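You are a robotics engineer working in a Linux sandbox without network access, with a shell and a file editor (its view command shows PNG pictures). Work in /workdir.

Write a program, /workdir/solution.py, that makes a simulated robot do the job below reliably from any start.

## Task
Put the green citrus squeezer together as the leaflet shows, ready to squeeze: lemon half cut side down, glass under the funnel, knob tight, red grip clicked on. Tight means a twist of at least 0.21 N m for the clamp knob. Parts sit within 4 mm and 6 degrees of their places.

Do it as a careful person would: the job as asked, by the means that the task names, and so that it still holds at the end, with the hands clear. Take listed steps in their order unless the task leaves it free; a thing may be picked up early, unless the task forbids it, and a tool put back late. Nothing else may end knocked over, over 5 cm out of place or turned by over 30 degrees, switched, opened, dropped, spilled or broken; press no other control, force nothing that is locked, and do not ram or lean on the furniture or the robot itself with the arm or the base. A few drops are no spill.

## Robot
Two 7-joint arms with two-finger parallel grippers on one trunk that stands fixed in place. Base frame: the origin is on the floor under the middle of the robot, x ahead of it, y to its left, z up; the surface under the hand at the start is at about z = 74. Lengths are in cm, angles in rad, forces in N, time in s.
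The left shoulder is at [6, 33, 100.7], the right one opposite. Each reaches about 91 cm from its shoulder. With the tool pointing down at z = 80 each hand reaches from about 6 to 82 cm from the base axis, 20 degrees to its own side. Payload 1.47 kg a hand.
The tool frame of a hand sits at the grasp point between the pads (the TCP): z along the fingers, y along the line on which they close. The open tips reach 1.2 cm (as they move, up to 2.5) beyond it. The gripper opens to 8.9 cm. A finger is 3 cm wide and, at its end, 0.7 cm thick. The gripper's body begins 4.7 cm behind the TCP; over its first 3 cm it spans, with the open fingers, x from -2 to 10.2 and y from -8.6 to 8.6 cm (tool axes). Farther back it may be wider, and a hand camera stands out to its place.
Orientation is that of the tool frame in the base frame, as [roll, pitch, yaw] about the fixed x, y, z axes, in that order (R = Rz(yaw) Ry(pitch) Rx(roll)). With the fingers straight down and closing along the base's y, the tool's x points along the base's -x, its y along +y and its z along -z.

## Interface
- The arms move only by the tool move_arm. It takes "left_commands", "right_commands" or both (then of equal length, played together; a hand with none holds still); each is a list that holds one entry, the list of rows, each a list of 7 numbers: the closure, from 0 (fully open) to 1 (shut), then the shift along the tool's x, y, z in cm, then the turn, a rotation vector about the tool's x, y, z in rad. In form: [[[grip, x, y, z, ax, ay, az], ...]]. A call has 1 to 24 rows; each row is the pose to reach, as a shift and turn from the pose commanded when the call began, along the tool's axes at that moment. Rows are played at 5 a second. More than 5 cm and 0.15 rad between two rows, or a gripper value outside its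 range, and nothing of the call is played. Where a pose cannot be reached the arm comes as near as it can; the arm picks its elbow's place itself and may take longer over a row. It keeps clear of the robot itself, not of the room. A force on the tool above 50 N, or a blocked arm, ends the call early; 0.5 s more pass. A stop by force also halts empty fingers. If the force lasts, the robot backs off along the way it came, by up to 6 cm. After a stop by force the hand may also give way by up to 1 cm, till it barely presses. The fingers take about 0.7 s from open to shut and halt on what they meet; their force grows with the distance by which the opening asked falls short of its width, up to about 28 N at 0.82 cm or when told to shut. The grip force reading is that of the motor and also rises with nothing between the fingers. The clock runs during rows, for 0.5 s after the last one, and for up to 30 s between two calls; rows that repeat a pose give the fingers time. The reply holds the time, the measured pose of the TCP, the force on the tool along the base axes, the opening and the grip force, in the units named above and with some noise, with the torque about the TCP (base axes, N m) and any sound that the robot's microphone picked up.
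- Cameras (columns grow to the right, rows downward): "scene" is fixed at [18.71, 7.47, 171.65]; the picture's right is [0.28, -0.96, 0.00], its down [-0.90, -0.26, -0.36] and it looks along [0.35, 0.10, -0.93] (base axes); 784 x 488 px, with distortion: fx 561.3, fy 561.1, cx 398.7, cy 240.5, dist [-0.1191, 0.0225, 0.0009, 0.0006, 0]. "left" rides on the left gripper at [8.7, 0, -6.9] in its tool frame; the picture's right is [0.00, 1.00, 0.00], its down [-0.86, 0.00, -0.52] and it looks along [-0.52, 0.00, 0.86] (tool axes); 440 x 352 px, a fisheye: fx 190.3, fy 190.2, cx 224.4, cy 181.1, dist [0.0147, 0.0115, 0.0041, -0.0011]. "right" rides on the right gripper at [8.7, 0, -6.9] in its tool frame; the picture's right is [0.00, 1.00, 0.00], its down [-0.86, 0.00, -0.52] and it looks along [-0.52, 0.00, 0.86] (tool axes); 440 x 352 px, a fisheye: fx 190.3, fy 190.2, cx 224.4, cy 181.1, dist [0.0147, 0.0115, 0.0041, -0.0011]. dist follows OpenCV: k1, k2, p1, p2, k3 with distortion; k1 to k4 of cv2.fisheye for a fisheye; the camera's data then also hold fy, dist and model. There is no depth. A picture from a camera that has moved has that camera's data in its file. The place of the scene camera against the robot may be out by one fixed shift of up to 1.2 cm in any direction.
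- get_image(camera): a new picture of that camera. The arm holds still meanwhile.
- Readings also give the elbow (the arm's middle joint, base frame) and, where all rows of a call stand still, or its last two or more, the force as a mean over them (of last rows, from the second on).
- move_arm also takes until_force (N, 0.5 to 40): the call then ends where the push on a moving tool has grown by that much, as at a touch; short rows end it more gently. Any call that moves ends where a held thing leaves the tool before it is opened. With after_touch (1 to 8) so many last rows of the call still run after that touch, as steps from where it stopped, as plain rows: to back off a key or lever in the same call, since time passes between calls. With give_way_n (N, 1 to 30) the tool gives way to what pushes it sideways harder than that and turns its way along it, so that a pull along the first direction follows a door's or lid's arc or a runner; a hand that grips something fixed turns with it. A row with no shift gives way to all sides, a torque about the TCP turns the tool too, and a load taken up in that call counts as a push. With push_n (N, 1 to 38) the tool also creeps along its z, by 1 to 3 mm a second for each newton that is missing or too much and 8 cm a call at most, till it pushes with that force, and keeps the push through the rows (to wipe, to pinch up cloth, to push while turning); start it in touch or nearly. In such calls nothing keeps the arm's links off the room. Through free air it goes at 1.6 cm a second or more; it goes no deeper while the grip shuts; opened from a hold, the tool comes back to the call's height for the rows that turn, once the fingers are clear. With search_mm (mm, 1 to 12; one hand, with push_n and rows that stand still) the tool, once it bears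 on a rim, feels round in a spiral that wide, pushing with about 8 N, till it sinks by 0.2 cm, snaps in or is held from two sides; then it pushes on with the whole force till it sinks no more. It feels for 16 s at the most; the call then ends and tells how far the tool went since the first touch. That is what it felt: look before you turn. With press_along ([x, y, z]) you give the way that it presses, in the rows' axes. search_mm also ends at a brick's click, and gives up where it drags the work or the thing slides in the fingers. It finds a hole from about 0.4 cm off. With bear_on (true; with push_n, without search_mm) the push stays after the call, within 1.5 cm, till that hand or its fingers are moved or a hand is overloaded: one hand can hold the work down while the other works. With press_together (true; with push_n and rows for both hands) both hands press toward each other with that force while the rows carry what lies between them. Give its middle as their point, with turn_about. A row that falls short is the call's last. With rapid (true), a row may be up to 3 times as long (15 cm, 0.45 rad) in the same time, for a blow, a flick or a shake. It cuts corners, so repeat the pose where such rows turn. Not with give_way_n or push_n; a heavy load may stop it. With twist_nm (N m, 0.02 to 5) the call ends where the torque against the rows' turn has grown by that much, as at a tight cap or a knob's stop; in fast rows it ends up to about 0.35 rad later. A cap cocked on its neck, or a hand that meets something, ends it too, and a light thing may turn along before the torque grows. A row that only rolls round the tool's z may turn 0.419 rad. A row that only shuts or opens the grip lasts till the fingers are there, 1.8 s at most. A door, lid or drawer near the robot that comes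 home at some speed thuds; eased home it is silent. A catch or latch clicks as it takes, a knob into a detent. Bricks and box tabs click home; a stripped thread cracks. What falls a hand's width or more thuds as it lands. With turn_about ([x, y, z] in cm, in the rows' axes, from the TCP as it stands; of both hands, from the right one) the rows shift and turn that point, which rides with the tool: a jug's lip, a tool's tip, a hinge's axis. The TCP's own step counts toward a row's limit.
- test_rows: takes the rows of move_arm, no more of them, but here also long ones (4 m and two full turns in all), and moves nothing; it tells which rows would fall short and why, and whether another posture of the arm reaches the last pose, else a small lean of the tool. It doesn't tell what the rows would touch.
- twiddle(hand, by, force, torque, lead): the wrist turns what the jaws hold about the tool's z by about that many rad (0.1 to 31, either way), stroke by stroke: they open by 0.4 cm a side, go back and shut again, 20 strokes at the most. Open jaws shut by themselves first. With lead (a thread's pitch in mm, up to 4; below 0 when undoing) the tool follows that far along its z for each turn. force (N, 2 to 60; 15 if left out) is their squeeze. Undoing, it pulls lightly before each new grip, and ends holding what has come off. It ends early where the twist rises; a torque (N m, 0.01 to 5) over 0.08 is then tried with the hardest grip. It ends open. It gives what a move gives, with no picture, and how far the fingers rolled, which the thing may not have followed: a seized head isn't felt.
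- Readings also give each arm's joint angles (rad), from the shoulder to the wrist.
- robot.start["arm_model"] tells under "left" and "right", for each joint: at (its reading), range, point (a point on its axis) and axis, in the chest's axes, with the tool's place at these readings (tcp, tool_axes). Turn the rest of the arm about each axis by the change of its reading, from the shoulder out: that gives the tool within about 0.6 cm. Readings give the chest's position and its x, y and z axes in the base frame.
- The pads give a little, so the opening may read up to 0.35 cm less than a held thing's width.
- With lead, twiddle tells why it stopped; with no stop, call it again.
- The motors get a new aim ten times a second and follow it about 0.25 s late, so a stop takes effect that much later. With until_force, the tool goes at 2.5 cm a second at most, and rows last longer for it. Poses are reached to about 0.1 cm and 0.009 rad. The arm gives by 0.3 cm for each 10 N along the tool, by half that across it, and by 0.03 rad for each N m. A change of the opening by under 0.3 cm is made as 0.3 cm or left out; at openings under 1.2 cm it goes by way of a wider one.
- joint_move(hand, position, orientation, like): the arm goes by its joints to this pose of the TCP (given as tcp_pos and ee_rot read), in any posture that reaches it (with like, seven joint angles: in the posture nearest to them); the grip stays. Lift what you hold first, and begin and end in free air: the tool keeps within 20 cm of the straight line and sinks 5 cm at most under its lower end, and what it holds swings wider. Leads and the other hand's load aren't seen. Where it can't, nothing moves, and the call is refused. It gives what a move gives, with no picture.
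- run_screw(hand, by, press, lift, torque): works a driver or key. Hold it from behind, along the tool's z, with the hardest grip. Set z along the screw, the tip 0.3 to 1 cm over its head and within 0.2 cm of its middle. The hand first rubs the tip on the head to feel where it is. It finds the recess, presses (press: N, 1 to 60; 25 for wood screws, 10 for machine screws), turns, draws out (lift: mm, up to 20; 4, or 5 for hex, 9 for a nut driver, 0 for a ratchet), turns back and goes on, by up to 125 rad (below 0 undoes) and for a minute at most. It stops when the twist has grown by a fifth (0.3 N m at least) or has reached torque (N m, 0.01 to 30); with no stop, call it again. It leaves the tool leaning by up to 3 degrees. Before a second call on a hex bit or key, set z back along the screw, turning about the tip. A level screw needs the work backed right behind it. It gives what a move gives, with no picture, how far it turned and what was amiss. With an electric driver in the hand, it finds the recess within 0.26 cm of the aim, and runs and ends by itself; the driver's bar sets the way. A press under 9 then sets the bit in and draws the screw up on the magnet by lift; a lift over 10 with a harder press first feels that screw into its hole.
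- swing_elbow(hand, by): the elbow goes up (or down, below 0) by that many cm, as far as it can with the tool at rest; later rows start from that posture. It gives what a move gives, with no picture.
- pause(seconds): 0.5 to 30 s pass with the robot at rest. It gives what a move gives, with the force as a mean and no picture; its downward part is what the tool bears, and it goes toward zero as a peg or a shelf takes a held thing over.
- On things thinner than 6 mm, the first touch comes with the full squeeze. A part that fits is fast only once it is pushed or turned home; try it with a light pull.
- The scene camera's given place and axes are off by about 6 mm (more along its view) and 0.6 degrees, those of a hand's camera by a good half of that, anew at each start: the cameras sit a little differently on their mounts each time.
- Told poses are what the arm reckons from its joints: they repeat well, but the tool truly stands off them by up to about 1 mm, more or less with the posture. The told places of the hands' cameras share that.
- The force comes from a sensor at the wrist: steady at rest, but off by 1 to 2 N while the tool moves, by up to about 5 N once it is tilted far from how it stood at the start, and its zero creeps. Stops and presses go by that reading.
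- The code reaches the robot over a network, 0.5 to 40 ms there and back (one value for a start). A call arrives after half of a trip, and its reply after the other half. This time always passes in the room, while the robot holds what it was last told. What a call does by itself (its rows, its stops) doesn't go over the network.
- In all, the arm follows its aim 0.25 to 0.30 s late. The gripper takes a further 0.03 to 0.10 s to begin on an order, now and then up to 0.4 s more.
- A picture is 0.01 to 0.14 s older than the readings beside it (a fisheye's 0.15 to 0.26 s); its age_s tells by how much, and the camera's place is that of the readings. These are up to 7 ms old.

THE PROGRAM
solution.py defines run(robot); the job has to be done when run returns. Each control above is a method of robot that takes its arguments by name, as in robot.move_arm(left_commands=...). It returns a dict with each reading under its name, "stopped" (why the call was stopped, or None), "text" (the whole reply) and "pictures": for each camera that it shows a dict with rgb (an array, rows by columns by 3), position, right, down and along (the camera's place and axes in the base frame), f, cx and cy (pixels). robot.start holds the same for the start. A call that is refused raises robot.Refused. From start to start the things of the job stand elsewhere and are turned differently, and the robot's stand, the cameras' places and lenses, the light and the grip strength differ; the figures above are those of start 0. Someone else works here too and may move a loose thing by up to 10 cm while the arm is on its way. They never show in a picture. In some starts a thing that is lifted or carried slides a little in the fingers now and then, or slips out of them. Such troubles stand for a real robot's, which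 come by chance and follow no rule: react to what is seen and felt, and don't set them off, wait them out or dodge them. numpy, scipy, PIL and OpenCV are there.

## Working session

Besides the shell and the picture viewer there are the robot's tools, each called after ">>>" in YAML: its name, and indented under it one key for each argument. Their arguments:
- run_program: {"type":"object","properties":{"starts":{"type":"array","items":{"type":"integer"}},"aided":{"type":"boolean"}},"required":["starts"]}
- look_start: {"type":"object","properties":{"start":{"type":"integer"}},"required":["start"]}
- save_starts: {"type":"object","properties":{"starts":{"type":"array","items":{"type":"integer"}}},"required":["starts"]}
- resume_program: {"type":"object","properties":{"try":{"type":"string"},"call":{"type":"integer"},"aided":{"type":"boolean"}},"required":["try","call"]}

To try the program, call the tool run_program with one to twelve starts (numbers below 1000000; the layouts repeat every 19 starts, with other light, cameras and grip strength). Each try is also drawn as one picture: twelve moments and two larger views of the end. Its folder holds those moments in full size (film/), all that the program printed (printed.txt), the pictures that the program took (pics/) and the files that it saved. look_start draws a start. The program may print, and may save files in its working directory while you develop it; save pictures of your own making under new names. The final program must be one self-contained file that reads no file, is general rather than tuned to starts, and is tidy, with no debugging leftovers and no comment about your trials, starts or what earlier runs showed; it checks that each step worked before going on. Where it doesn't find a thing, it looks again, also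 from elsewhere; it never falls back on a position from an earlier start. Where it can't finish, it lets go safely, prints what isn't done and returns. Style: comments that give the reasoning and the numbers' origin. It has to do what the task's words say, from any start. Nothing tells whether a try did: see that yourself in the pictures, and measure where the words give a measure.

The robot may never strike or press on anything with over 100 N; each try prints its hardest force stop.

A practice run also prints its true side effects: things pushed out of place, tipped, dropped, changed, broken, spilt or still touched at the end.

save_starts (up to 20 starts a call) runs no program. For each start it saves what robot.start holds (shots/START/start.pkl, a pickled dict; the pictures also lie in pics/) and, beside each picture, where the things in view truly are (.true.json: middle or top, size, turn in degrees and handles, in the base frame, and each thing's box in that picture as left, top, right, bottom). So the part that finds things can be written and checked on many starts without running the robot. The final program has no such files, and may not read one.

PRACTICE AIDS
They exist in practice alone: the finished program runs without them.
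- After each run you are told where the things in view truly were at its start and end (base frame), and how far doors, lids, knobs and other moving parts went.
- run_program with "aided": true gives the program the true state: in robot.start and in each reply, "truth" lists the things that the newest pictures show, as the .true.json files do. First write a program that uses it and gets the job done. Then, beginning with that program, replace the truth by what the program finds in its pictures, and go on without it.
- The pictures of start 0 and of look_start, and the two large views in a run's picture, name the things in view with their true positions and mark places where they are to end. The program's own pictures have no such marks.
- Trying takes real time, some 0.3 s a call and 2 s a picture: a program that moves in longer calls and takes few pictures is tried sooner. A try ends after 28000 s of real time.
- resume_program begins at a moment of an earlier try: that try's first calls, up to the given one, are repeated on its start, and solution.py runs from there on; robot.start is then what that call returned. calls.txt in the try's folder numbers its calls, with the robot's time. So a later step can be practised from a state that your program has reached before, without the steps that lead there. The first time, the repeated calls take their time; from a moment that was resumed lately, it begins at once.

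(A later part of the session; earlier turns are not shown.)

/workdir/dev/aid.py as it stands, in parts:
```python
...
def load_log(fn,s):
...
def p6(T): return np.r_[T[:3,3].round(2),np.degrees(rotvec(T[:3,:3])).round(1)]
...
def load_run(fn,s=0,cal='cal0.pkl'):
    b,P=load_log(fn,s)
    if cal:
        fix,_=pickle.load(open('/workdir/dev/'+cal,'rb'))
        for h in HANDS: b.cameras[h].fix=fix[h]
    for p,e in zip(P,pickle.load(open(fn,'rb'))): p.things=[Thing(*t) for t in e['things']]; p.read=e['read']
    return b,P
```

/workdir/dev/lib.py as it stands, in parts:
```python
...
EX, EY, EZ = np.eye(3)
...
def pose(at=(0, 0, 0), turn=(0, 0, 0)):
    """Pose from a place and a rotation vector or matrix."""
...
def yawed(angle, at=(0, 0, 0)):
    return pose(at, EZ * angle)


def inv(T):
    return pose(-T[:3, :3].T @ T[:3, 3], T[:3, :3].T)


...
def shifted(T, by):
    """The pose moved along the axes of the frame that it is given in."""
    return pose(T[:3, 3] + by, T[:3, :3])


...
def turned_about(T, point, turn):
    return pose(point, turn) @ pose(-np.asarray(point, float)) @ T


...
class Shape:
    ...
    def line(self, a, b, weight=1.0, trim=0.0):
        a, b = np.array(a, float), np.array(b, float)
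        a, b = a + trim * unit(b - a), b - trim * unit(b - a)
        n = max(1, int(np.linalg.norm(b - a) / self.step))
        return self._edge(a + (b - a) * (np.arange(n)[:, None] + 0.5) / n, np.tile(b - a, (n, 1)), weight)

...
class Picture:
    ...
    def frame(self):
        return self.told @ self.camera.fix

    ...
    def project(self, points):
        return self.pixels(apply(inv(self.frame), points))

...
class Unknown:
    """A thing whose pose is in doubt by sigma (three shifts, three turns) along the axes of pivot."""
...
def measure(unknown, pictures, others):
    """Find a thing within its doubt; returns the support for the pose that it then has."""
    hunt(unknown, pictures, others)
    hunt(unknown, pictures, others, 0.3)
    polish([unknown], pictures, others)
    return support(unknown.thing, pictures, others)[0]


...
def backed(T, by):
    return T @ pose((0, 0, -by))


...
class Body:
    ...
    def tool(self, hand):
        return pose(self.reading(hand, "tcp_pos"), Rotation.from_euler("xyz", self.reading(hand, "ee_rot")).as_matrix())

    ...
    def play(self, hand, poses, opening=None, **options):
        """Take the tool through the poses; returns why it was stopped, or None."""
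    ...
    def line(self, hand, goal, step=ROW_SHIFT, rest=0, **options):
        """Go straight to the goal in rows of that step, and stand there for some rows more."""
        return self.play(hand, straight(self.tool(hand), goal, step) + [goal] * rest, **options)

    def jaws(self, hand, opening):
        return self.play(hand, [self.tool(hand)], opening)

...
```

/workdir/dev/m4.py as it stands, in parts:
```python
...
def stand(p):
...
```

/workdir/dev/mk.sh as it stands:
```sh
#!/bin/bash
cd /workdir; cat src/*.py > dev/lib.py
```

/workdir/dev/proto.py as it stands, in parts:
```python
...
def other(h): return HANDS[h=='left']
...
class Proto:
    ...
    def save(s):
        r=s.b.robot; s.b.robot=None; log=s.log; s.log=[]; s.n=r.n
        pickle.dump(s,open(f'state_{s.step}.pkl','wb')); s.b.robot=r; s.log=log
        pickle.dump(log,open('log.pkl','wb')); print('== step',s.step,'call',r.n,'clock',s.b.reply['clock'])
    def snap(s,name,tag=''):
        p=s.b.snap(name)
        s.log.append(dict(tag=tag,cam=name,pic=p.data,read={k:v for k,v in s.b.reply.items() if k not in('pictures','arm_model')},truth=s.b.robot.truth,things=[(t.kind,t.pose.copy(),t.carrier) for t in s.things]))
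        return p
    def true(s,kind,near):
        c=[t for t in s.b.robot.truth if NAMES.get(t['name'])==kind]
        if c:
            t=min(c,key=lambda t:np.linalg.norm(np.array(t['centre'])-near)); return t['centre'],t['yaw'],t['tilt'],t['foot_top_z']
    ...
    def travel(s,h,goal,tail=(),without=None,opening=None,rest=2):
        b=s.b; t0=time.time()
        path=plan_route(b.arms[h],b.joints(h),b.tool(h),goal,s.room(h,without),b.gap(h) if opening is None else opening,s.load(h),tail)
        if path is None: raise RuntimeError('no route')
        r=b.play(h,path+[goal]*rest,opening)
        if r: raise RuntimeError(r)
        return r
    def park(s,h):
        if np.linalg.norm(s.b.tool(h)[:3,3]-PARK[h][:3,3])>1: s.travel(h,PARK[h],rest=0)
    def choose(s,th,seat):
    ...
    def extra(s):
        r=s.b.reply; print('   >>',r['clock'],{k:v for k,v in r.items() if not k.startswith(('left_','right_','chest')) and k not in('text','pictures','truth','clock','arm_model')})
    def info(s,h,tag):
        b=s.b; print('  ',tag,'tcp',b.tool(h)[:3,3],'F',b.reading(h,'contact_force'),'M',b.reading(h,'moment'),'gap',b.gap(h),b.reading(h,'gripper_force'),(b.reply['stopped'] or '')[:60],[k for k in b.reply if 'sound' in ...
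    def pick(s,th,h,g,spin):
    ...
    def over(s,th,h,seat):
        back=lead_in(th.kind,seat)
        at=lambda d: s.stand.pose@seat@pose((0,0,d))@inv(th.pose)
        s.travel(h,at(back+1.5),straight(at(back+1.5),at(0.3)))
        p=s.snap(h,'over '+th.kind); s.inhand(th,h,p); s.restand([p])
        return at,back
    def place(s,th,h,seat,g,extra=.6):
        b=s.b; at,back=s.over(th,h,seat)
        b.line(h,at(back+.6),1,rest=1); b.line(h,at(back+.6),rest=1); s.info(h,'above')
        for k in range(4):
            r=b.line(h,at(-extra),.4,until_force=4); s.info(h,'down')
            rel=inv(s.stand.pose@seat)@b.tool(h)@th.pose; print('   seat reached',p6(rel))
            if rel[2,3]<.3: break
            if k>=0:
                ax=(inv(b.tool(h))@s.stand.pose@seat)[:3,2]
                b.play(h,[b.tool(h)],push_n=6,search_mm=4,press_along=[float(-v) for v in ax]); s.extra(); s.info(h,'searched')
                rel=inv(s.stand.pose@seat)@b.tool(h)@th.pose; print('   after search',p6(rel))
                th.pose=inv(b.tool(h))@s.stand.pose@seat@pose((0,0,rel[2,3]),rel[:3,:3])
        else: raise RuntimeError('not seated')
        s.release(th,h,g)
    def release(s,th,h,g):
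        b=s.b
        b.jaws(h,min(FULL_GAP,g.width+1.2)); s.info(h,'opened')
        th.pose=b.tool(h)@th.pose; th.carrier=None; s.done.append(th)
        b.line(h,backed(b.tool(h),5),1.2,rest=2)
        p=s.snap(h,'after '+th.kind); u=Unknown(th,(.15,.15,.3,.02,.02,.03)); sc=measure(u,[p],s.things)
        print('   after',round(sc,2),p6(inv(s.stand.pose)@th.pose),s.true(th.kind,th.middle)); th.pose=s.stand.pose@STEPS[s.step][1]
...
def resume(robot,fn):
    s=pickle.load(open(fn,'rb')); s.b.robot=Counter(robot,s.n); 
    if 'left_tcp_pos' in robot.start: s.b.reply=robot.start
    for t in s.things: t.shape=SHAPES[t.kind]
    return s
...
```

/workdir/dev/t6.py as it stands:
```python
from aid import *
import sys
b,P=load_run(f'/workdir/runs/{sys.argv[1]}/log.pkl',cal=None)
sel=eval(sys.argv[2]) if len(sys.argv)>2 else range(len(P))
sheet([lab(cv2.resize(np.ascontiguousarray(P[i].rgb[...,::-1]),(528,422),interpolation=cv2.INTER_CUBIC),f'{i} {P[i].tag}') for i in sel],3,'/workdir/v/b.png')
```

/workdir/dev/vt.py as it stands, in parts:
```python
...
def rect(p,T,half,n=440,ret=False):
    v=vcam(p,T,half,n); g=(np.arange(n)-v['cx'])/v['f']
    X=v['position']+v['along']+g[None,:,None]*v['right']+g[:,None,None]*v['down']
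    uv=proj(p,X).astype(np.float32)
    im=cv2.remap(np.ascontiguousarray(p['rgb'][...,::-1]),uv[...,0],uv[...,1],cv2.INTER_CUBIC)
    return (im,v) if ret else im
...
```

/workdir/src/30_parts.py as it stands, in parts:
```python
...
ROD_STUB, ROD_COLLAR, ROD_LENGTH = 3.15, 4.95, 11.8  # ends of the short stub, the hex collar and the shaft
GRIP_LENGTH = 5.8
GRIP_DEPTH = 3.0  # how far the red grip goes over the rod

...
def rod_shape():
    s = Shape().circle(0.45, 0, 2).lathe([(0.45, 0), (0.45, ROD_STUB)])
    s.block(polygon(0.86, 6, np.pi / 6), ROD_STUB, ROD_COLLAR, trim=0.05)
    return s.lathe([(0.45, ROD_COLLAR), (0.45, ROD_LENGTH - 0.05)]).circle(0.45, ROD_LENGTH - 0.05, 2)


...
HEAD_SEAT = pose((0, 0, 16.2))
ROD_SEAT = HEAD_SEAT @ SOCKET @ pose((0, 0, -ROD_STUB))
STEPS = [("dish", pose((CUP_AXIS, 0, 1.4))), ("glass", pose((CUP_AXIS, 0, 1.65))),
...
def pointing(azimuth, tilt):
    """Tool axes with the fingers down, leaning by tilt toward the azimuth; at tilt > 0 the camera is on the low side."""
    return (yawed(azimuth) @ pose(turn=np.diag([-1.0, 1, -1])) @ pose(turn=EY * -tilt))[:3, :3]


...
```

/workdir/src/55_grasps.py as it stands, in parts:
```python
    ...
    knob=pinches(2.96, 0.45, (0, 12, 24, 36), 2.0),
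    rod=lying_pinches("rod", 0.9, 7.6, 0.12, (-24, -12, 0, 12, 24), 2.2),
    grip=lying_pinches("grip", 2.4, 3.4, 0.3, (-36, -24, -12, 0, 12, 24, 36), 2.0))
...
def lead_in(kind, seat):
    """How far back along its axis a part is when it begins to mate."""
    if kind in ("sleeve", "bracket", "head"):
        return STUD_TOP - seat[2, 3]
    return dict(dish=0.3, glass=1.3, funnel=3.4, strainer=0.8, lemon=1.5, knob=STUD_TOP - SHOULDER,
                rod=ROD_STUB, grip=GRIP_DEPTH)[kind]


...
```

View /workdir/v/b.png

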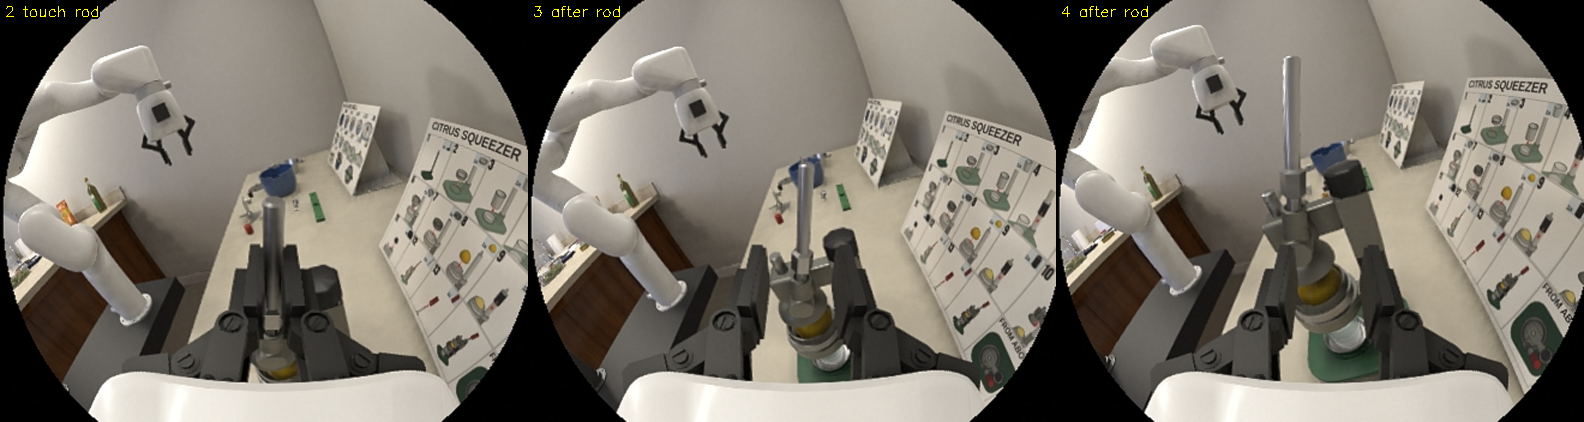

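```bash
cd /workdir/dev; cat >> proto.py <<'E'
def view(s,h,target,dist,looks,tag,off=0):
    b=s.b; goals=[]
    for az,tilt in looks:
        R=pointing(az,tilt); al=R@CAMERA_MOUNT[:3,2]
        goals.append(pose(np.array(target)-al*dist-R@CAMERA_MOUNT[:3,3],R))
    for g in goals:
        try: s.travel(h,g); return s.snap(h,tag)
        except RuntimeError as e: print(tag,e)
E
cat > ../solution.py <<'E'
import sys; sys.path.insert(0,'/workdir/dev')
from proto import *
def run(robot):
    s=resume(robot,'/workdir/runs/013_start0/state_11.pkl'); b=s.b; h='right'
    try:
        th=next(t for t in s.things if t.kind=='rod'); g=th.pose@s.g.at
        p0=th.pose[:3,3]; ax=th.pose[:3,2]
        arc=lambda a0,a1,dz=0: [shifted(turned_about(g,p0,-ax*a),ax*dz) for a in np.linspace(a0,a1,2+int(abs(a1-a0)/.12))[1:]]
        b.line(h,g,1,opening=3.5); b.play(h,arc(0,-.6))
        for k in range(5):
            b.jaws(h,0); r=b.play(h,arc(-.6,.7,-.05)); s.info(h,'turned')
            if k in (0,4):
                T=b.tool(h); r=b.line(h,shifted(T,.6*ax),.1,until_force=5); s.info(h,'pull'); print('   pulled',(b.tool(h)-T)[:3,3]@ax); b.line(h,T,.1,until_force=5)
            b.jaws(h,3.5); s.snap(h,'turned'); print(s.true('rod',s.stand.middle)); b.play(h,arc(.7,-.6))
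        b.line(h,backed(b.tool(h),6),1.2)
        for y,z in ((8.8,4.5),(17,4.5),(25,4.5)):
            hh='right' if y<12 else 'left'
            s.park(other(hh))
            view(s,hh,(75.5+.4*z,y,74+z),13,[(a,t) for t in (.35,.2,0) for a in (0,.3,-.3,.6,-.6)],'leaflet')
    finally:
        pickle.dump(s.log,open('log.pkl','wb'))
E
```

```text
(no output)
```

>>> resume_program:
  try: "013_start0"
  call: 233
  aided: true

```text
start 0: the program ran to its end; ended at 607 s after 41 calls; force stops 0; side effects: none; picture: runs/014_start0/film.png
truly, at the start (base frame, cm): squeezer stand middle [57.6, 10.0, 85.8], turned -87.0 degrees; drip dish middle [40.8, 22.4, 74.7], turned 119.0 degrees; juice glass middle [38.8, 44.5, 76.8], turned 64.0 degrees; spacer sleeve middle [66.4, 32.8, 76.4], turned 38.0 degrees; spacer sleeve middle [49.8, 21.1, 76.4], turned -106.0 degrees; funnel bracket middle [52.4, 47.2, 74.9], turned 87.0 degrees; juice funnel middle [57.9, 34.1, 76.2], turned -44.0 degrees; round strainer middle [36.4, -17.1, 74.8], turned 117.0 degrees; small lemon half middle [45.3, -11.2, 75.7], turned 104.0 degrees; squeezer head middle [53.2, -2.5, 78.1], turned -95.0 degrees; lever rod middle [60.6, -15.5, 74.7], turned 69.0 degrees; clamp knob middle [40.6, 2.9, 75.0], turned 63.0 degrees; lever grip middle [66.3, -5.0, 75.2], turned 137.0 degrees
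truly, at the end (base frame, cm): squeezer stand middle [57.7, 9.9, 85.8], turned -87.0 degrees; drip dish middle [56.1, 9.7, 76.1], turned -179.0 degrees; juice glass middle [56.2, 9.8, 78.5], turned 77.0 degrees; spacer sleeve middle [62.4, 10.2, 81.2], turned -119.0 degrees; spacer sleeve middle [62.4, 10.2, 87.8], turned 36.0 degrees; funnel bracket middle [58.0, 9.9, 84.4], turned -86.0 degrees; juice funnel middle [56.1, 9.7, 84.3], turned -146.0 degrees; round strainer middle [56.1, 9.7, 86.6], turned -86.0 degrees; small lemon half middle [56.4, 9.7, 87.7], turned 93.0 degrees; squeezer head middle [58.5, 9.4, 94.3], turned -87.0 degrees; lever rod middle [60.0, 7.0, 101.0], turned 78.0 degrees; clamp knob middle [62.4, 10.1, 97.3], turned 156.0 degrees; lever grip middle [66.3, -5.0, 75.2], turned 137.0 degrees; citrus squeezer leaflet middle [85.7, 17.2, 87.3], turned -90.0 degrees; cup deck middle [55.7, -60.8, 75.7], turned -90.0 degrees
   turned tcp [ 59.3    5.46 103.  ] F [ 2.6  2.3 -1.1] M [ 0.18 -0.4  -0.27] gap 0.96 27.9  [] 
   pull tcp [ 59.47   5.42 103.44] F [ 0.2  0.6 -2. ] M [ 0.08 -0.23 -0.12] gap 0.96 28.1  [] 
   pulled 0.4707595724274462
([60.0, 7.0, 101.1], 21.0, 21, [95.2, 106.9])
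   turned tcp [ 59.3    5.44 103.  ] F [ 2.5  0.1 -0.3] M [ 0.12 -0.36 -0.15] gap 0.96 27.6  [] 
([60.0, 7.0, 101.0], -56.0, 21, [95.1, 106.9])
   turned tcp [ 59.34   5.48 103.02] F [ 2.4  3.5 -0.2] M [ 0.29 -0.39 -0.24] gap 1.01 28.0  [] 
([60.0, 7.0, 101.0], -128.0, 22, [95.1, 106.9])
   turned tcp [ 59.29   5.41 102.96] F [ 4.1  2.9 -2.6] M [ 0.23 -0.5  -0.23] gap 0.96 28.0  [] 
([60.0, 7.0, 101.0], 149.0, 21, [95.1, 106.9])
   turned tcp [ 59.34   5.43 103.03] F [ 4.4  3.8 -1.3] M [ 0.17 -0.44 -0.21] gap 0.96 27.5  [] 
   pull tcp [ 59.33   5.43 103.04] F [ 4.2  3.4 -1.3] M [ 0.12 -0.3  -0.1 ] gap 1.01 28.2 stopped in row 6 (right hand): the force on the tool changed [] 
   pulled 0.005913800948553209
([60.0, 7.0, 101.0], 78.0, 21, [95.2, 106.9])
leaflet no route
leaflet no route
leaflet no route
leaflet no route
leaflet no route
leaflet no route
leaflet no route
leaflet no route
leaflet no route
leaflet no route
leaflet no route
leaflet no route
leaflet no route
leaflet no route
leaflet no route
```

```bash
cd /workdir/dev; cat > t7.py <<'E'
from aid import *
b,P=load_run('/workdir/runs/014_start0/log.pkl')
L=[p for p in P if p.tag=='leaflet']; print(len(L))
for p in P: print(p.tag,[t['centre'] for t in p.truth if 'leaflet' in t['name']],p6(p.tools['right']))
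ims=[]
for p in L:
    y0=p.frame[1,3]
    g=np.arange(900); Y=y0+9-g[None,:]*18/900+0*g[:500,None]; Z=9.3-g[:500,None]*9.3/500+0*Y
    X=np.stack([75.8+.4*Z,Y,74+Z],-1); uv=p.project(X).astype(np.float32)
    ims.append(cv2.remap(np.ascontiguousarray(p.rgb[...,::-1]),uv[...,0],uv[...,1],cv2.INTER_CUBIC))
b,P=load_log('/workdir/runs/004_start0/log.pkl',0)
R=[p for p in P if p.tag=='lever rod']
ims.append(np.hstack([rect(p.data,(61.7,-12.5,74.7),3.2,450) for p in R[:4:2]]))
cv2.imwrite('/workdir/v/a.png',np.vstack(ims))
E
python t7.py
```

```text
2
turned [[85.2, 17.1, 87.3]] [  59.3     5.49  103.13 -107.5   -37.1   -78.  ]
turned [[85.2, 17.1, 87.3]] [  59.26    5.5   103.02 -108.5   -37.1   -77.1 ]
turned [[85.2, 17.1, 87.3]] [  59.33    5.41  103.03 -108.1   -37.2   -78.1 ]
turned [[85.2, 17.1, 87.3]] [  59.3     5.4   102.97 -108.    -37.3   -77.5 ]
turned [[85.2, 17.1, 87.3]] [  59.32    5.39  103.05 -108.2   -37.7   -77.4 ]
leaflet [[85.5, 17.0, 87.3]] [ 36.   -50.02 108.01 -86.   158.     0.1 ]
leaflet [[85.7, 17.2, 87.3]] [ 36.02 -50.   108.01 -86.   158.     0.1 ]
```

View /workdir/v/a.png

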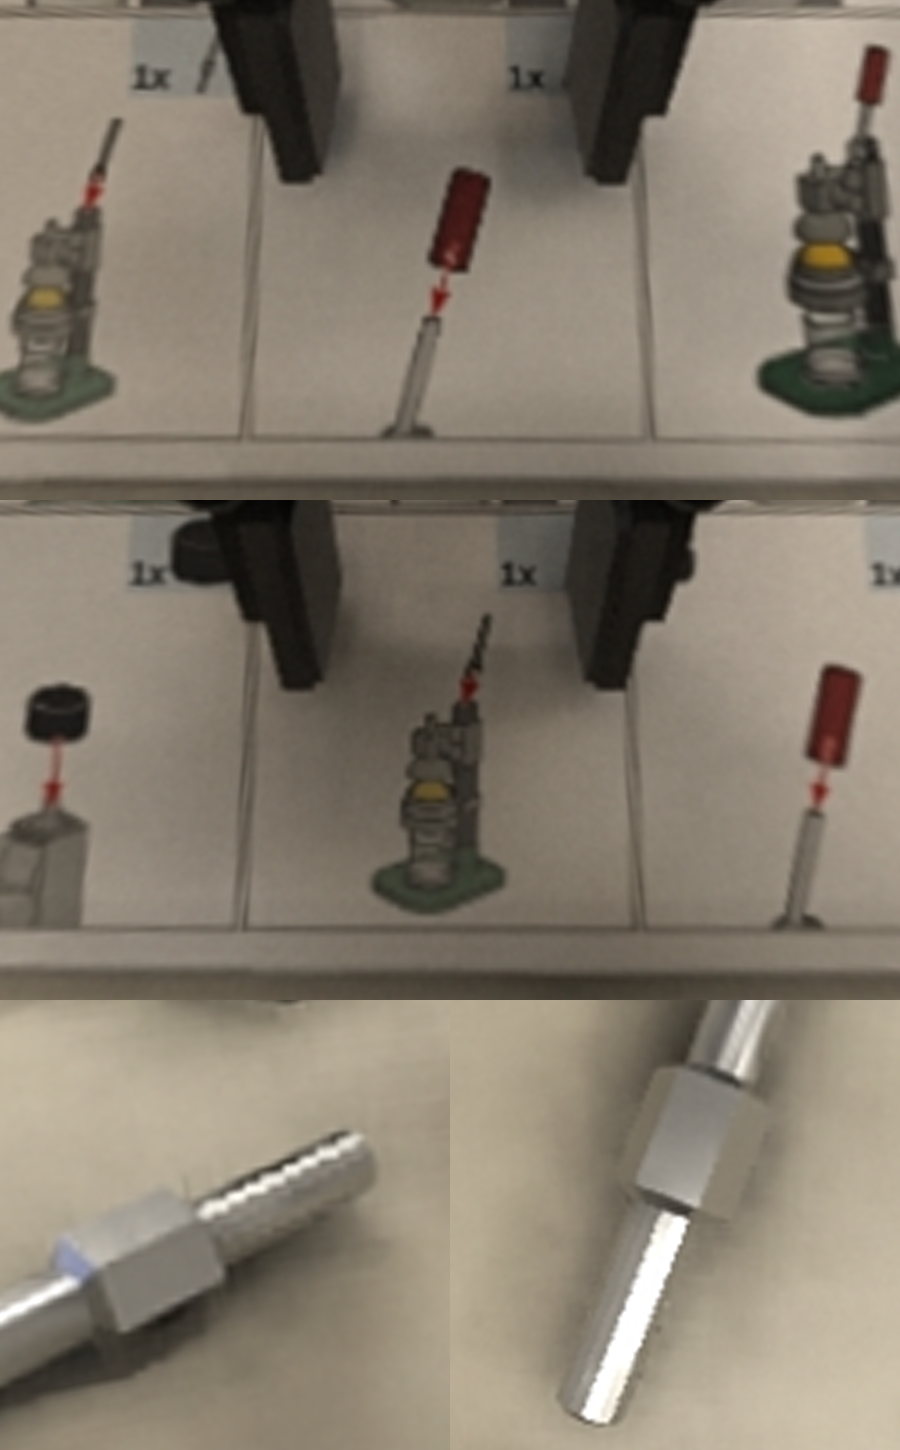

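```bash
cd /workdir/dev; cat > t8.py <<'E'
from aid import *
b,P=load_log('/workdir/runs/005_start11/log.pkl',11)
def rec(p,y0,w=16,h=9.3,x0=74.5,k=70):
    Y,Z=np.meshgrid(y0+w/2-np.arange(int(w*k))/k,h-np.arange(int(h*k))/k)
    X=np.stack([x0+.4*Z/1.077,Y,74+Z/1.077],-1); uv=p.project(X).astype(np.float32)
    return cv2.remap(np.ascontiguousarray(p.rgb[...,::-1]),uv[...,0],uv[...,1],cv2.INTER_LANCZOS4)
ims=[rec(P[i],-17.0,17,10,74.9) for i in (6,3)]
cv2.imwrite('/workdir/v/a.png',np.vstack(ims))
E
python t8.py
```

```text
(no output)
```

View /workdir/v/a.png

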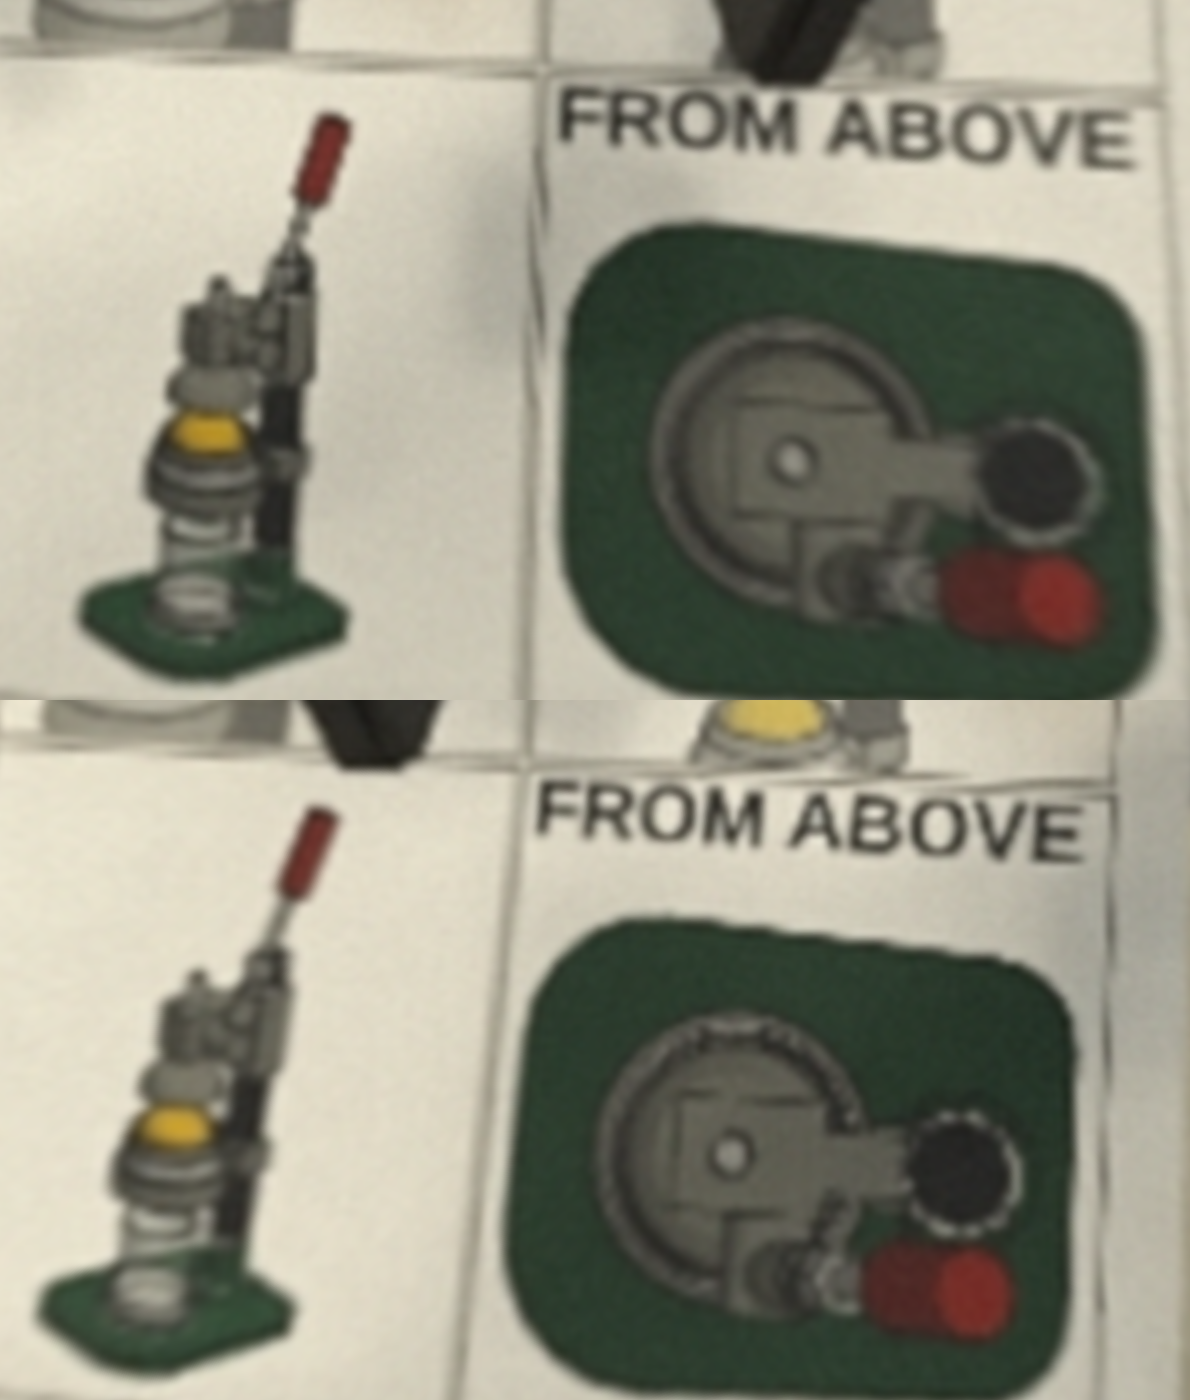

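```bash
cd /workdir/dev; python - <<'E'
p='/workdir/src/30_parts.py'
s=open(p).read()
s=s.replace("GRIP_DEPTH = 3.0","ROD_DEPTH = 2.1  # how far the rod goes into its socket\nGRIP_DEPTH = 2.7").replace("pose((0, 0, -ROD_STUB))","pose((0, 0, -ROD_DEPTH))").replace("0.45, 0","0.49, 0").replace("0.45, ROD","0.49, ROD")
open(p,'w').write(s)
p='/workdir/src/55_grasps.py'
s=open(p).read()
s=s.replace("rod=ROD_STUB","rod=ROD_DEPTH").replace('"rod", 0.9','"rod", 1.0')
open(p,'w').write(s)
E
./mk.sh; cat > ../solution.py <<'E'
import sys; sys.path.insert(0,'/workdir/dev')
from proto import *
def run(robot):
    s=resume(robot,'/workdir/runs/013_start0/state_11.pkl'); b=s.b; h='right'
    try:
        rod=next(t for t in s.things if t.kind=='rod')
        pics=[s.snap(h,'rod')]
        for a in (-.7,.7):
            T=b.tool(h); s.travel(h,turned_about(T,rod.middle,EZ*a)); pics.append(s.snap(h,'rod')); s.travel(h,T)
        u=Unknown(rod,(.1,.1,.1,.03,.03,.5),rod.pose@pose((0,0,1))); print(measure(u,pics,s.things),u.x,p6(inv(s.stand.pose@ROD_SEAT)@rod.pose))
        th=next(t for t in s.things if t.kind=='grip'); seat=inv(s.stand.pose)@rod.pose@pose((0,0,ROD_LENGTH-GRIP_DEPTH))
        h,g,k0,k1=s.choose(th,seat); s.pick(th,h,g,k0); seat=seat@yawed(k1)
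        at,back=s.over(th,h,seat)
        b.line(h,at(back+.6),1,rest=1); b.line(h,at(back+.6),rest=1); s.info(h,'above'); s.snap(h,'over grip')
        s.step=115; s.h=h; s.seat=seat; s.g=g; s.save()
        def rep(): 
            print('   seat reached',p6(inv(s.stand.pose@seat)@b.tool(h)@th.pose)); s.snap(h,'touch grip'); print(s.true('grip',s.stand.middle),s.true('rod',s.stand.middle),s.true('stand',s.stand.middle))
        r=b.line(h,at(-.3),.2,until_force=4); s.info(h,'down'); rep()
        ax=(inv(b.tool(h))@s.stand.pose@seat)[:3,2]
        for F in (12,24,36):
            b.play(h,[b.tool(h)],push_n=F,search_mm=3,press_along=[float(-v) for v in ax]); s.extra(); s.info(h,'pushed'); rep()
            if 'click' in b.reply['text']: break
        T=b.tool(h); r=b.line(h,shifted(T,.5*rod.pose[:3,2]),.1,until_force=4); s.info(h,'pull'); rep(); b.line(h,T,.1,until_force=5)
        s.release(th,h,g) if 0 else None
        b.jaws(h,4.5); b.line(h,backed(b.tool(h),6),1.2,rest=2); rep()
    finally:
        pickle.dump(s.log,open('log.pkl','wb'))
E
```

```text
(no output)
```

>>> resume_program:
  try: "013_start0"
  call: 233
  aided: true

```text
start 0: the program crashed; ended at 513 s after 4 calls; force stops 0; side effects: none; picture: runs/015_start0/film.png
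truly, at the start (base frame, cm): squeezer stand middle [57.6, 10.0, 85.8], turned -87.0 degrees; drip dish middle [40.8, 22.4, 74.7], turned 119.0 degrees; juice glass middle [38.8, 44.5, 76.8], turned 64.0 degrees; spacer sleeve middle [66.4, 32.8, 76.4], turned 38.0 degrees; spacer sleeve middle [49.8, 21.1, 76.4], turned -106.0 degrees; funnel bracket middle [52.4, 47.2, 74.9], turned 87.0 degrees; juice funnel middle [57.9, 34.1, 76.2], turned -44.0 degrees; round strainer middle [36.4, -17.1, 74.8], turned 117.0 degrees; small lemon half middle [45.3, -11.2, 75.7], turned 104.0 degrees; squeezer head middle [53.2, -2.5, 78.1], turned -95.0 degrees; lever rod middle [60.6, -15.5, 74.7], turned 69.0 degrees; clamp knob middle [40.6, 2.9, 75.0], turned 63.0 degrees; lever grip middle [66.3, -5.0, 75.2], turned 137.0 degrees
truly, at the end (base frame, cm): squeezer stand middle [57.7, 9.9, 85.8], turned -87.0 degrees; drip dish middle [56.1, 9.8, 76.1], turned -179.0 degrees; juice glass middle [56.2, 9.9, 78.5], turned 77.0 degrees; spacer sleeve middle [62.4, 10.2, 81.2], turned -118.0 degrees; spacer sleeve middle [62.3, 10.2, 87.8], turned 35.0 degrees; funnel bracket middle [58.0, 9.9, 84.4], turned -87.0 degrees; juice funnel middle [56.1, 9.8, 84.3], turned -147.0 degrees; round strainer middle [56.1, 9.8, 86.7], turned -87.0 degrees; small lemon half middle [56.4, 9.8, 87.8], turned 93.0 degrees; squeezer head middle [58.5, 9.4, 94.3], turned -87.0 degrees; lever rod middle [60.0, 7.0, 101.0], turned 98.0 degrees; clamp knob middle [62.3, 10.2, 97.3], turned 156.0 degrees; lever grip middle [66.3, -5.0, 75.2], turned 137.0 degrees; crank knob middle [41.2, 60.5, 75.6], turned -90.0 degrees; citrus squeezer leaflet middle [85.2, 17.1, 87.3], turned -90.0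 degrees; crown nut middle [50.2, 60.5, 74.8], turned -90.0 degrees
Traceback (most recent call last):
  File "solution.py", line 9, in run
    T=b.tool(h); s.travel(h,turned_about(T,rod.middle,EZ*a)); pics.append(s.snap(h,'rod')); s.travel(h,T)
                 ~~~~~~~~^^^^^^^^^^^^^^^^^^^^^^^^^^^^^^^^^^^
  File "/workdir/dev/proto.py", line 41, in travel
    if path is None: raise RuntimeError('no route')
                     ^^^^^^^^^^^^^^^^^^^^^^^^^^^^^^
RuntimeError: no route
```

```bash
cd /workdir; cat runs/015_start0/printed.txt | cut -c1-420; cd dev; python t6.py 015_start0 '[1,3,5,7,8,len(P)-1]'
```

```text
Traceback (most recent call last):
  File "solution.py", line 9, in run
    T=b.tool(h); s.travel(h,turned_about(T,rod.middle,EZ*a)); pics.append(s.snap(h,'rod')); s.travel(h,T)
                 ~~~~~~~~^^^^^^^^^^^^^^^^^^^^^^^^^^^^^^^^^^^
  File "/workdir/dev/proto.py", line 41, in travel
    if path is None: raise RuntimeError('no route')
                     ^^^^^^^^^^^^^^^^^^^^^^^^^^^^^^
RuntimeError: no routeTraceback (most recent call last):
  File "/workdir/dev/t6.py", line 5, in <module>
    sheet([lab(cv2.resize(np.ascontiguousarray(P[i].rgb[...,::-1]),(528,422),interpolation=cv2.INTER_CUBIC),f'{i} {P[i].tag}') for i in sel],3,'/workdir/v/b.png')
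                                               ~^^^
IndexError: list index out of range
```

View /workdir/v/b.png

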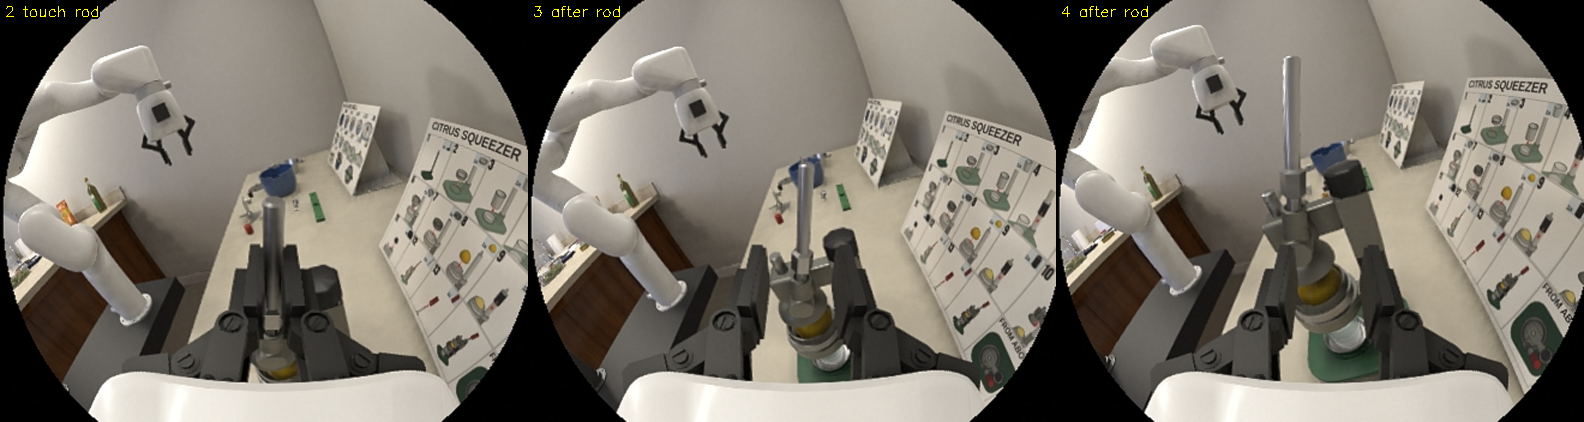

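```bash
cd /workdir; sed -i 's/for a in (-.7,.7):/for a in (-.7,):/; s/; s.travel(h,T)$//' solution.py; sed -n 6,10p solution.py
```

```text
        rod=next(t for t in s.things if t.kind=='rod')
        pics=[s.snap(h,'rod')]
        for a in (-.7,):
            T=b.tool(h); s.travel(h,turned_about(T,rod.middle,EZ*a)); pics.append(s.snap(h,'rod'))
        u=Unknown(rod,(.1,.1,.1,.03,.03,.5),rod.pose@pose((0,0,1))); print(measure(u,pics,s.things),u.x,p6(inv(s.stand.pose@ROD_SEAT)@rod.pose))
```

>>> resume_program:
  try: "013_start0"
  call: 233
  aided: true

```text
start 0: the program ran to its end; ended at 588 s after 32 calls; force stops 0; side effects: none; picture: runs/016_start0/film.png
truly, at the start (base frame, cm): squeezer stand middle [57.6, 10.0, 85.8], turned -87.0 degrees; drip dish middle [40.8, 22.4, 74.7], turned 119.0 degrees; juice glass middle [38.8, 44.5, 76.8], turned 64.0 degrees; spacer sleeve middle [66.4, 32.8, 76.4], turned 38.0 degrees; spacer sleeve middle [49.8, 21.1, 76.4], turned -106.0 degrees; funnel bracket middle [52.4, 47.2, 74.9], turned 87.0 degrees; juice funnel middle [57.9, 34.1, 76.2], turned -44.0 degrees; round strainer middle [36.4, -17.1, 74.8], turned 117.0 degrees; small lemon half middle [45.3, -11.2, 75.7], turned 104.0 degrees; squeezer head middle [53.2, -2.5, 78.1], turned -95.0 degrees; lever rod middle [60.6, -15.5, 74.7], turned 69.0 degrees; clamp knob middle [40.6, 2.9, 75.0], turned 63.0 degrees; lever grip middle [66.3, -5.0, 75.2], turned 137.0 degrees
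truly, at the end (base frame, cm): squeezer stand middle [57.6, 9.9, 85.8], turned -87.0 degrees; drip dish middle [56.1, 9.8, 76.1], turned -179.0 degrees; juice glass middle [56.2, 9.9, 78.5], turned 77.0 degrees; spacer sleeve middle [62.4, 10.2, 81.2], turned -118.0 degrees; spacer sleeve middle [62.3, 10.2, 87.8], turned 35.0 degrees; funnel bracket middle [58.0, 9.9, 84.5], turned -86.0 degrees; juice funnel middle [56.1, 9.8, 84.3], turned -147.0 degrees; round strainer middle [56.1, 9.7, 86.7], turned -87.0 degrees; small lemon half middle [56.4, 9.7, 87.8], turned 93.0 degrees; squeezer head middle [58.5, 9.4, 94.3], turned -87.0 degrees; lever rod middle [60.0, 7.0, 101.0], turned 105.0 degrees; clamp knob middle [62.3, 10.2, 97.3], turned 156.0 degrees; lever grip middle [55.7, -4.3, 75.2], turned 128.0 degrees; crank knob middle [41.2, 60.5, 75.6], turned -90.0 degrees; crown nut middle [50.2, 60.5, 74.8], turned -90.0 degrees; mill paddle middle [40.2, 71.0, 78.7], turned -90.0 degrees
nd 0.74 [ 0.05   0.013 -0.207 -0.001  0.056  0.001] ([63.8, 7.0, 110.7], -97.0, 158, [107.5, 113.9])
   stand 0.0 [0. 0. 0. 0. 0. 0.] ([57.7, 9.9, 85.8], -87.0, 0, [74.0, 97.7])
   above tcp [ 63.4    5.6  110.42] F [-0.9 -0.5 -0.7] M [ 0.02 -0.14 -0.18] gap 2.35 28.2  [] 
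== step 115 call 251 clock 530.0
   down tcp [ 63.17   5.5  109.7 ] F [-0.3 -1.   0.4] M [ 0.02 -0.15 -0.17] gap 2.35 28.1 stopped in row 7 (right hand): the force on the tool changed [] 
   seat reached [-0.02  0.02  2.59 -0.2  -0.3   0.  ]
([63.2, 7.0, 109.2], -97.0, 159, [106.0, 112.4]) ([60.0, 7.0, 101.0], 98.0, 21, [95.2, 106.9]) ([57.7, 9.9, 85.8], -87.0, 0, [74.0, 97.7])
   >> 549.1 {'stopped': None, "right joints allow a turn about the tool's z of": [4.712, -1.222], 'the right tool went since the first touch': [0.04, -0.31, -0.03]}
   pushed tcp [ 63.18   5.15 109.68] F [1.7 0.3 7. ] M [ 0.2  -0.15 -0.25] gap 2.35 27.6  [] 
   seat reached [-0.34 -0.06  2.57 -0.3  -0.7   0.1 ]
([63.2, 6.7, 109.2], -97.0, 159, [106.0, 112.4]) ([60.0, 6.8, 101.0], 100.0, 21, [95.1, 106.9]) ([57.7, 9.9, 85.8], -87.0, 0, [74.0, 97.7])
   >> 565.9 {'stopped': None, "right joints allow a turn about the tool's z of": [4.712, -1.222], 'the right tool went since the first touch': [0.06, -0.27, -0.03]}
   pushed tcp [ 63.26   4.89 109.66] F [ 1.8 -0.6  6.4] M [ 0.26 -0.15 -0.22] gap 2.35 28.1  [] 
   seat reached [-0.59 -0.2   2.58 -0.4  -0.7  -0.5 ]
([63.3, 6.4, 109.2], -98.0, 159, [106.0, 112.4]) ([60.0, 6.8, 101.0], 103.0, 21, [95.1, 106.9]) ([57.7, 9.9, 85.8], -87.0, 0, [74.0, 97.7])
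   >> 582.7 {'stopped': None, "right joints allow a turn about the tool's z of": [4.712, -1.222], 'the right tool went since the first touch': [0.03, -0.29, -0.01]}
   pushed tcp [ 63.27   4.6  109.63] F [ 2.  -0.2  6.5] M [ 0.23 -0.15 -0.23] gap 2.35 27.4  [] 
   seat reached [-0.88 -0.26  2.54 -0.3  -0.6  -0.8 ]
([63.3, 6.1, 109.2], -98.0, 159, [106.0, 112.4]) ([60.0, 6.8, 101.0], 104.0, 21, [95.1, 106.9]) ([57.6, 9.9, 85.8], -87.0, 0, [74.0, 97.7])
   pull tcp [ 63.34   4.64 109.64] F [ 0.4 -0.6  1.8] M [ 0.11 -0.13 -0.13] gap 2.35 27.3  [] 
   seat reached [-0.86 -0.27  2.57 -0.   -0.1   0.1 ]
([63.4, 6.2, 109.2], -97.0, 158, [106.0, 112.4]) ([60.0, 6.8, 101.0], 104.0, 21, [95.1, 106.9]) ([57.6, 9.9, 85.8], -87.0, 0, [74.0, 97.7])
   seat reached [-6.91 -0.24  2.37 -0.3  -0.6  -0.8 ]
([55.7, -4.3, 75.2], 128.0, 90, [73.7, 76.7]) ([60.0, 7.0, 101.0], 105.0, 21, [95.1, 106.9]) ([57.6, 9.9, 85.8], -87.0, 0, [74.0, 97.7])
```

```bash
cd /workdir; cat runs/016_start0/printed.txt | cut -c1-420; cd dev; python t6.py 016_start0 '[1,2,4,6,7,len(P)-1]'
```

```text
0.6185830103076695 [-0.113 -0.09   0.042  0.021  0.002  0.082] [ -0.01   0.16   0.02   1.5   -0.9  -85.6 ]
grip choice 0.33 right 10 0 6.02
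   hover 0.62 [-0.111 -0.001 -0.094  0.    -0.     0.001] ([66.3, -5.0, 75.2], 137.0, 90, [74.0, 76.4])
   closed tcp [66.65 -4.88 76.65] F [ 0.   0.1 -0.5] M [-0.03  0.    0.  ] gap 2.35 27.2  [] 
   centred 0.01 [ 0.01  0.    0.03 -0.   -0.2  -0.2 ]
   inhand 0.75 [ 0.075  0.015 -0.234 -0.001  0.057  0.008] ([66.2, -5.0, 75.2], -74.0, 90, [74.0, 76.4])
   lifted tcp [66.7  -4.85 80.68] F [-0.2  0.4 -0.6] M [-0.06 -0.05  0.01] gap 2.35 27.9  [] 
   inhand 0.78 [ 0.063  0.013 -0.223 -0.001  0.056  0.001] ([66.3, -5.0, 79.2], -82.0, 90, [78.0, 80.4])
   inhand 0.74 [ 0.05   0.013 -0.207 -0.001  0.056  0.001] ([63.8, 7.0, 110.7], -97.0, 158, [107.5, 113.9])
   stand 0.0 [0. 0. 0. 0. 0. 0.] ([57.7, 9.9, 85.8], -87.0, 0, [74.0, 97.7])
   above tcp [ 63.4    5.6  110.42] F [-0.9 -0.5 -0.7] M [ 0.02 -0.14 -0.18] gap 2.35 28.2  [] 
== step 115 call 251 clock 530.0
   down tcp [ 63.17   5.5  109.7 ] F [-0.3 -1.   0.4] M [ 0.02 -0.15 -0.17] gap 2.35 28.1 stopped in row 7 (right hand): the force on the tool changed [] 
   seat reached [-0.02  0.02  2.59 -0.2  -0.3   0.  ]
([63.2, 7.0, 109.2], -97.0, 159, [106.0, 112.4]) ([60.0, 7.0, 101.0], 98.0, 21, [95.2, 106.9]) ([57.7, 9.9, 85.8], -87.0, 0, [74.0, 97.7])
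   >> 549.1 {'stopped': None, "right joints allow a turn about the tool's z of": [4.712, -1.222], 'the right tool went since the first touch': [0.04, -0.31, -0.03]}
   pushed tcp [ 63.18   5.15 109.68] F [1.7 0.3 7. ] M [ 0.2  -0.15 -0.25] gap 2.35 27.6  [] 
   seat reached [-0.34 -0.06  2.57 -0.3  -0.7   0.1 ]
([63.2, 6.7, 109.2], -97.0, 159, [106.0, 112.4]) ([60.0, 6.8, 101.0], 100.0, 21, [95.1, 106.9]) ([57.7, 9.9, 85.8], -87.0, 0, [74.0, 97.7])
   >> 565.9 {'stopped': None, "right joints allow a turn about the tool's z of": [4.712, -1.222], 'the right tool went since the first touch': [0.06, -0.27, -0.03]}
   pushed tcp [ 63.26   4.89 109.66] F [ 1.8 -0.6  6.4] M [ 0.26 -0.15 -0.22] gap 2.35 28.1  [] 
   seat reached [-0.59 -0.2   2.58 -0.4  -0.7  -0.5 ]
([63.3, 6.4, 109.2], -98.0, 159, [106.0, 112.4]) ([60.0, 6.8, 101.0], 103.0, 21, [95.1, 106.9]) ([57.7, 9.9, 85.8], -87.0, 0, [74.0, 97.7])
   >> 582.7 {'stopped': None, "right joints allow a turn about the tool's z of": [4.712, -1.222], 'the right tool went since the first touch': [0.03, -0.29, -0.01]}
   pushed tcp [ 63.27   4.6  109.63] F [ 2.  -0.2  6.5] M [ 0.23 -0.15 -0.23] gap 2.35 27.4  [] 
   seat reached [-0.88 -0.26  2.54 -0.3  -0.6  -0.8 ]
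([63.3, 6.1, 109.2], -98.0, 159, [106.0, 112.4]) ([60.0, 6.8, 101.0], 104.0, 21, [95.1, 106.9]) ([57.6, 9.9, 85.8], -87.0, 0, [74.0, 97.7])
   pull tcp [ 63.34   4.64 109.64] F [ 0.4 -0.6  1.8] M [ 0.11 -0.13 -0.13] gap 2.35 27.3  [] 
   seat reached [-0.86 -0.27  2.57 -0.   -0.1   0.1 ]
([63.4, 6.2, 109.2], -97.0, 158, [106.0, 112.4]) ([60.0, 6.8, 101.0], 104.0, 21, [95.1, 106.9]) ([57.6, 9.9, 85.8], -87.0, 0, [74.0, 97.7])
   seat reached [-6.91 -0.24  2.37 -0.3  -0.6  -0.8 ]
([55.7, -4.3, 75.2], 128.0, 90, [73.7, 76.7]) ([60.0, 7.0, 101.0], 105.0, 21, [95.1, 106.9]) ([57.6, 9.9, 85.8], -87.0, 0, [74.0, 97.7])
```

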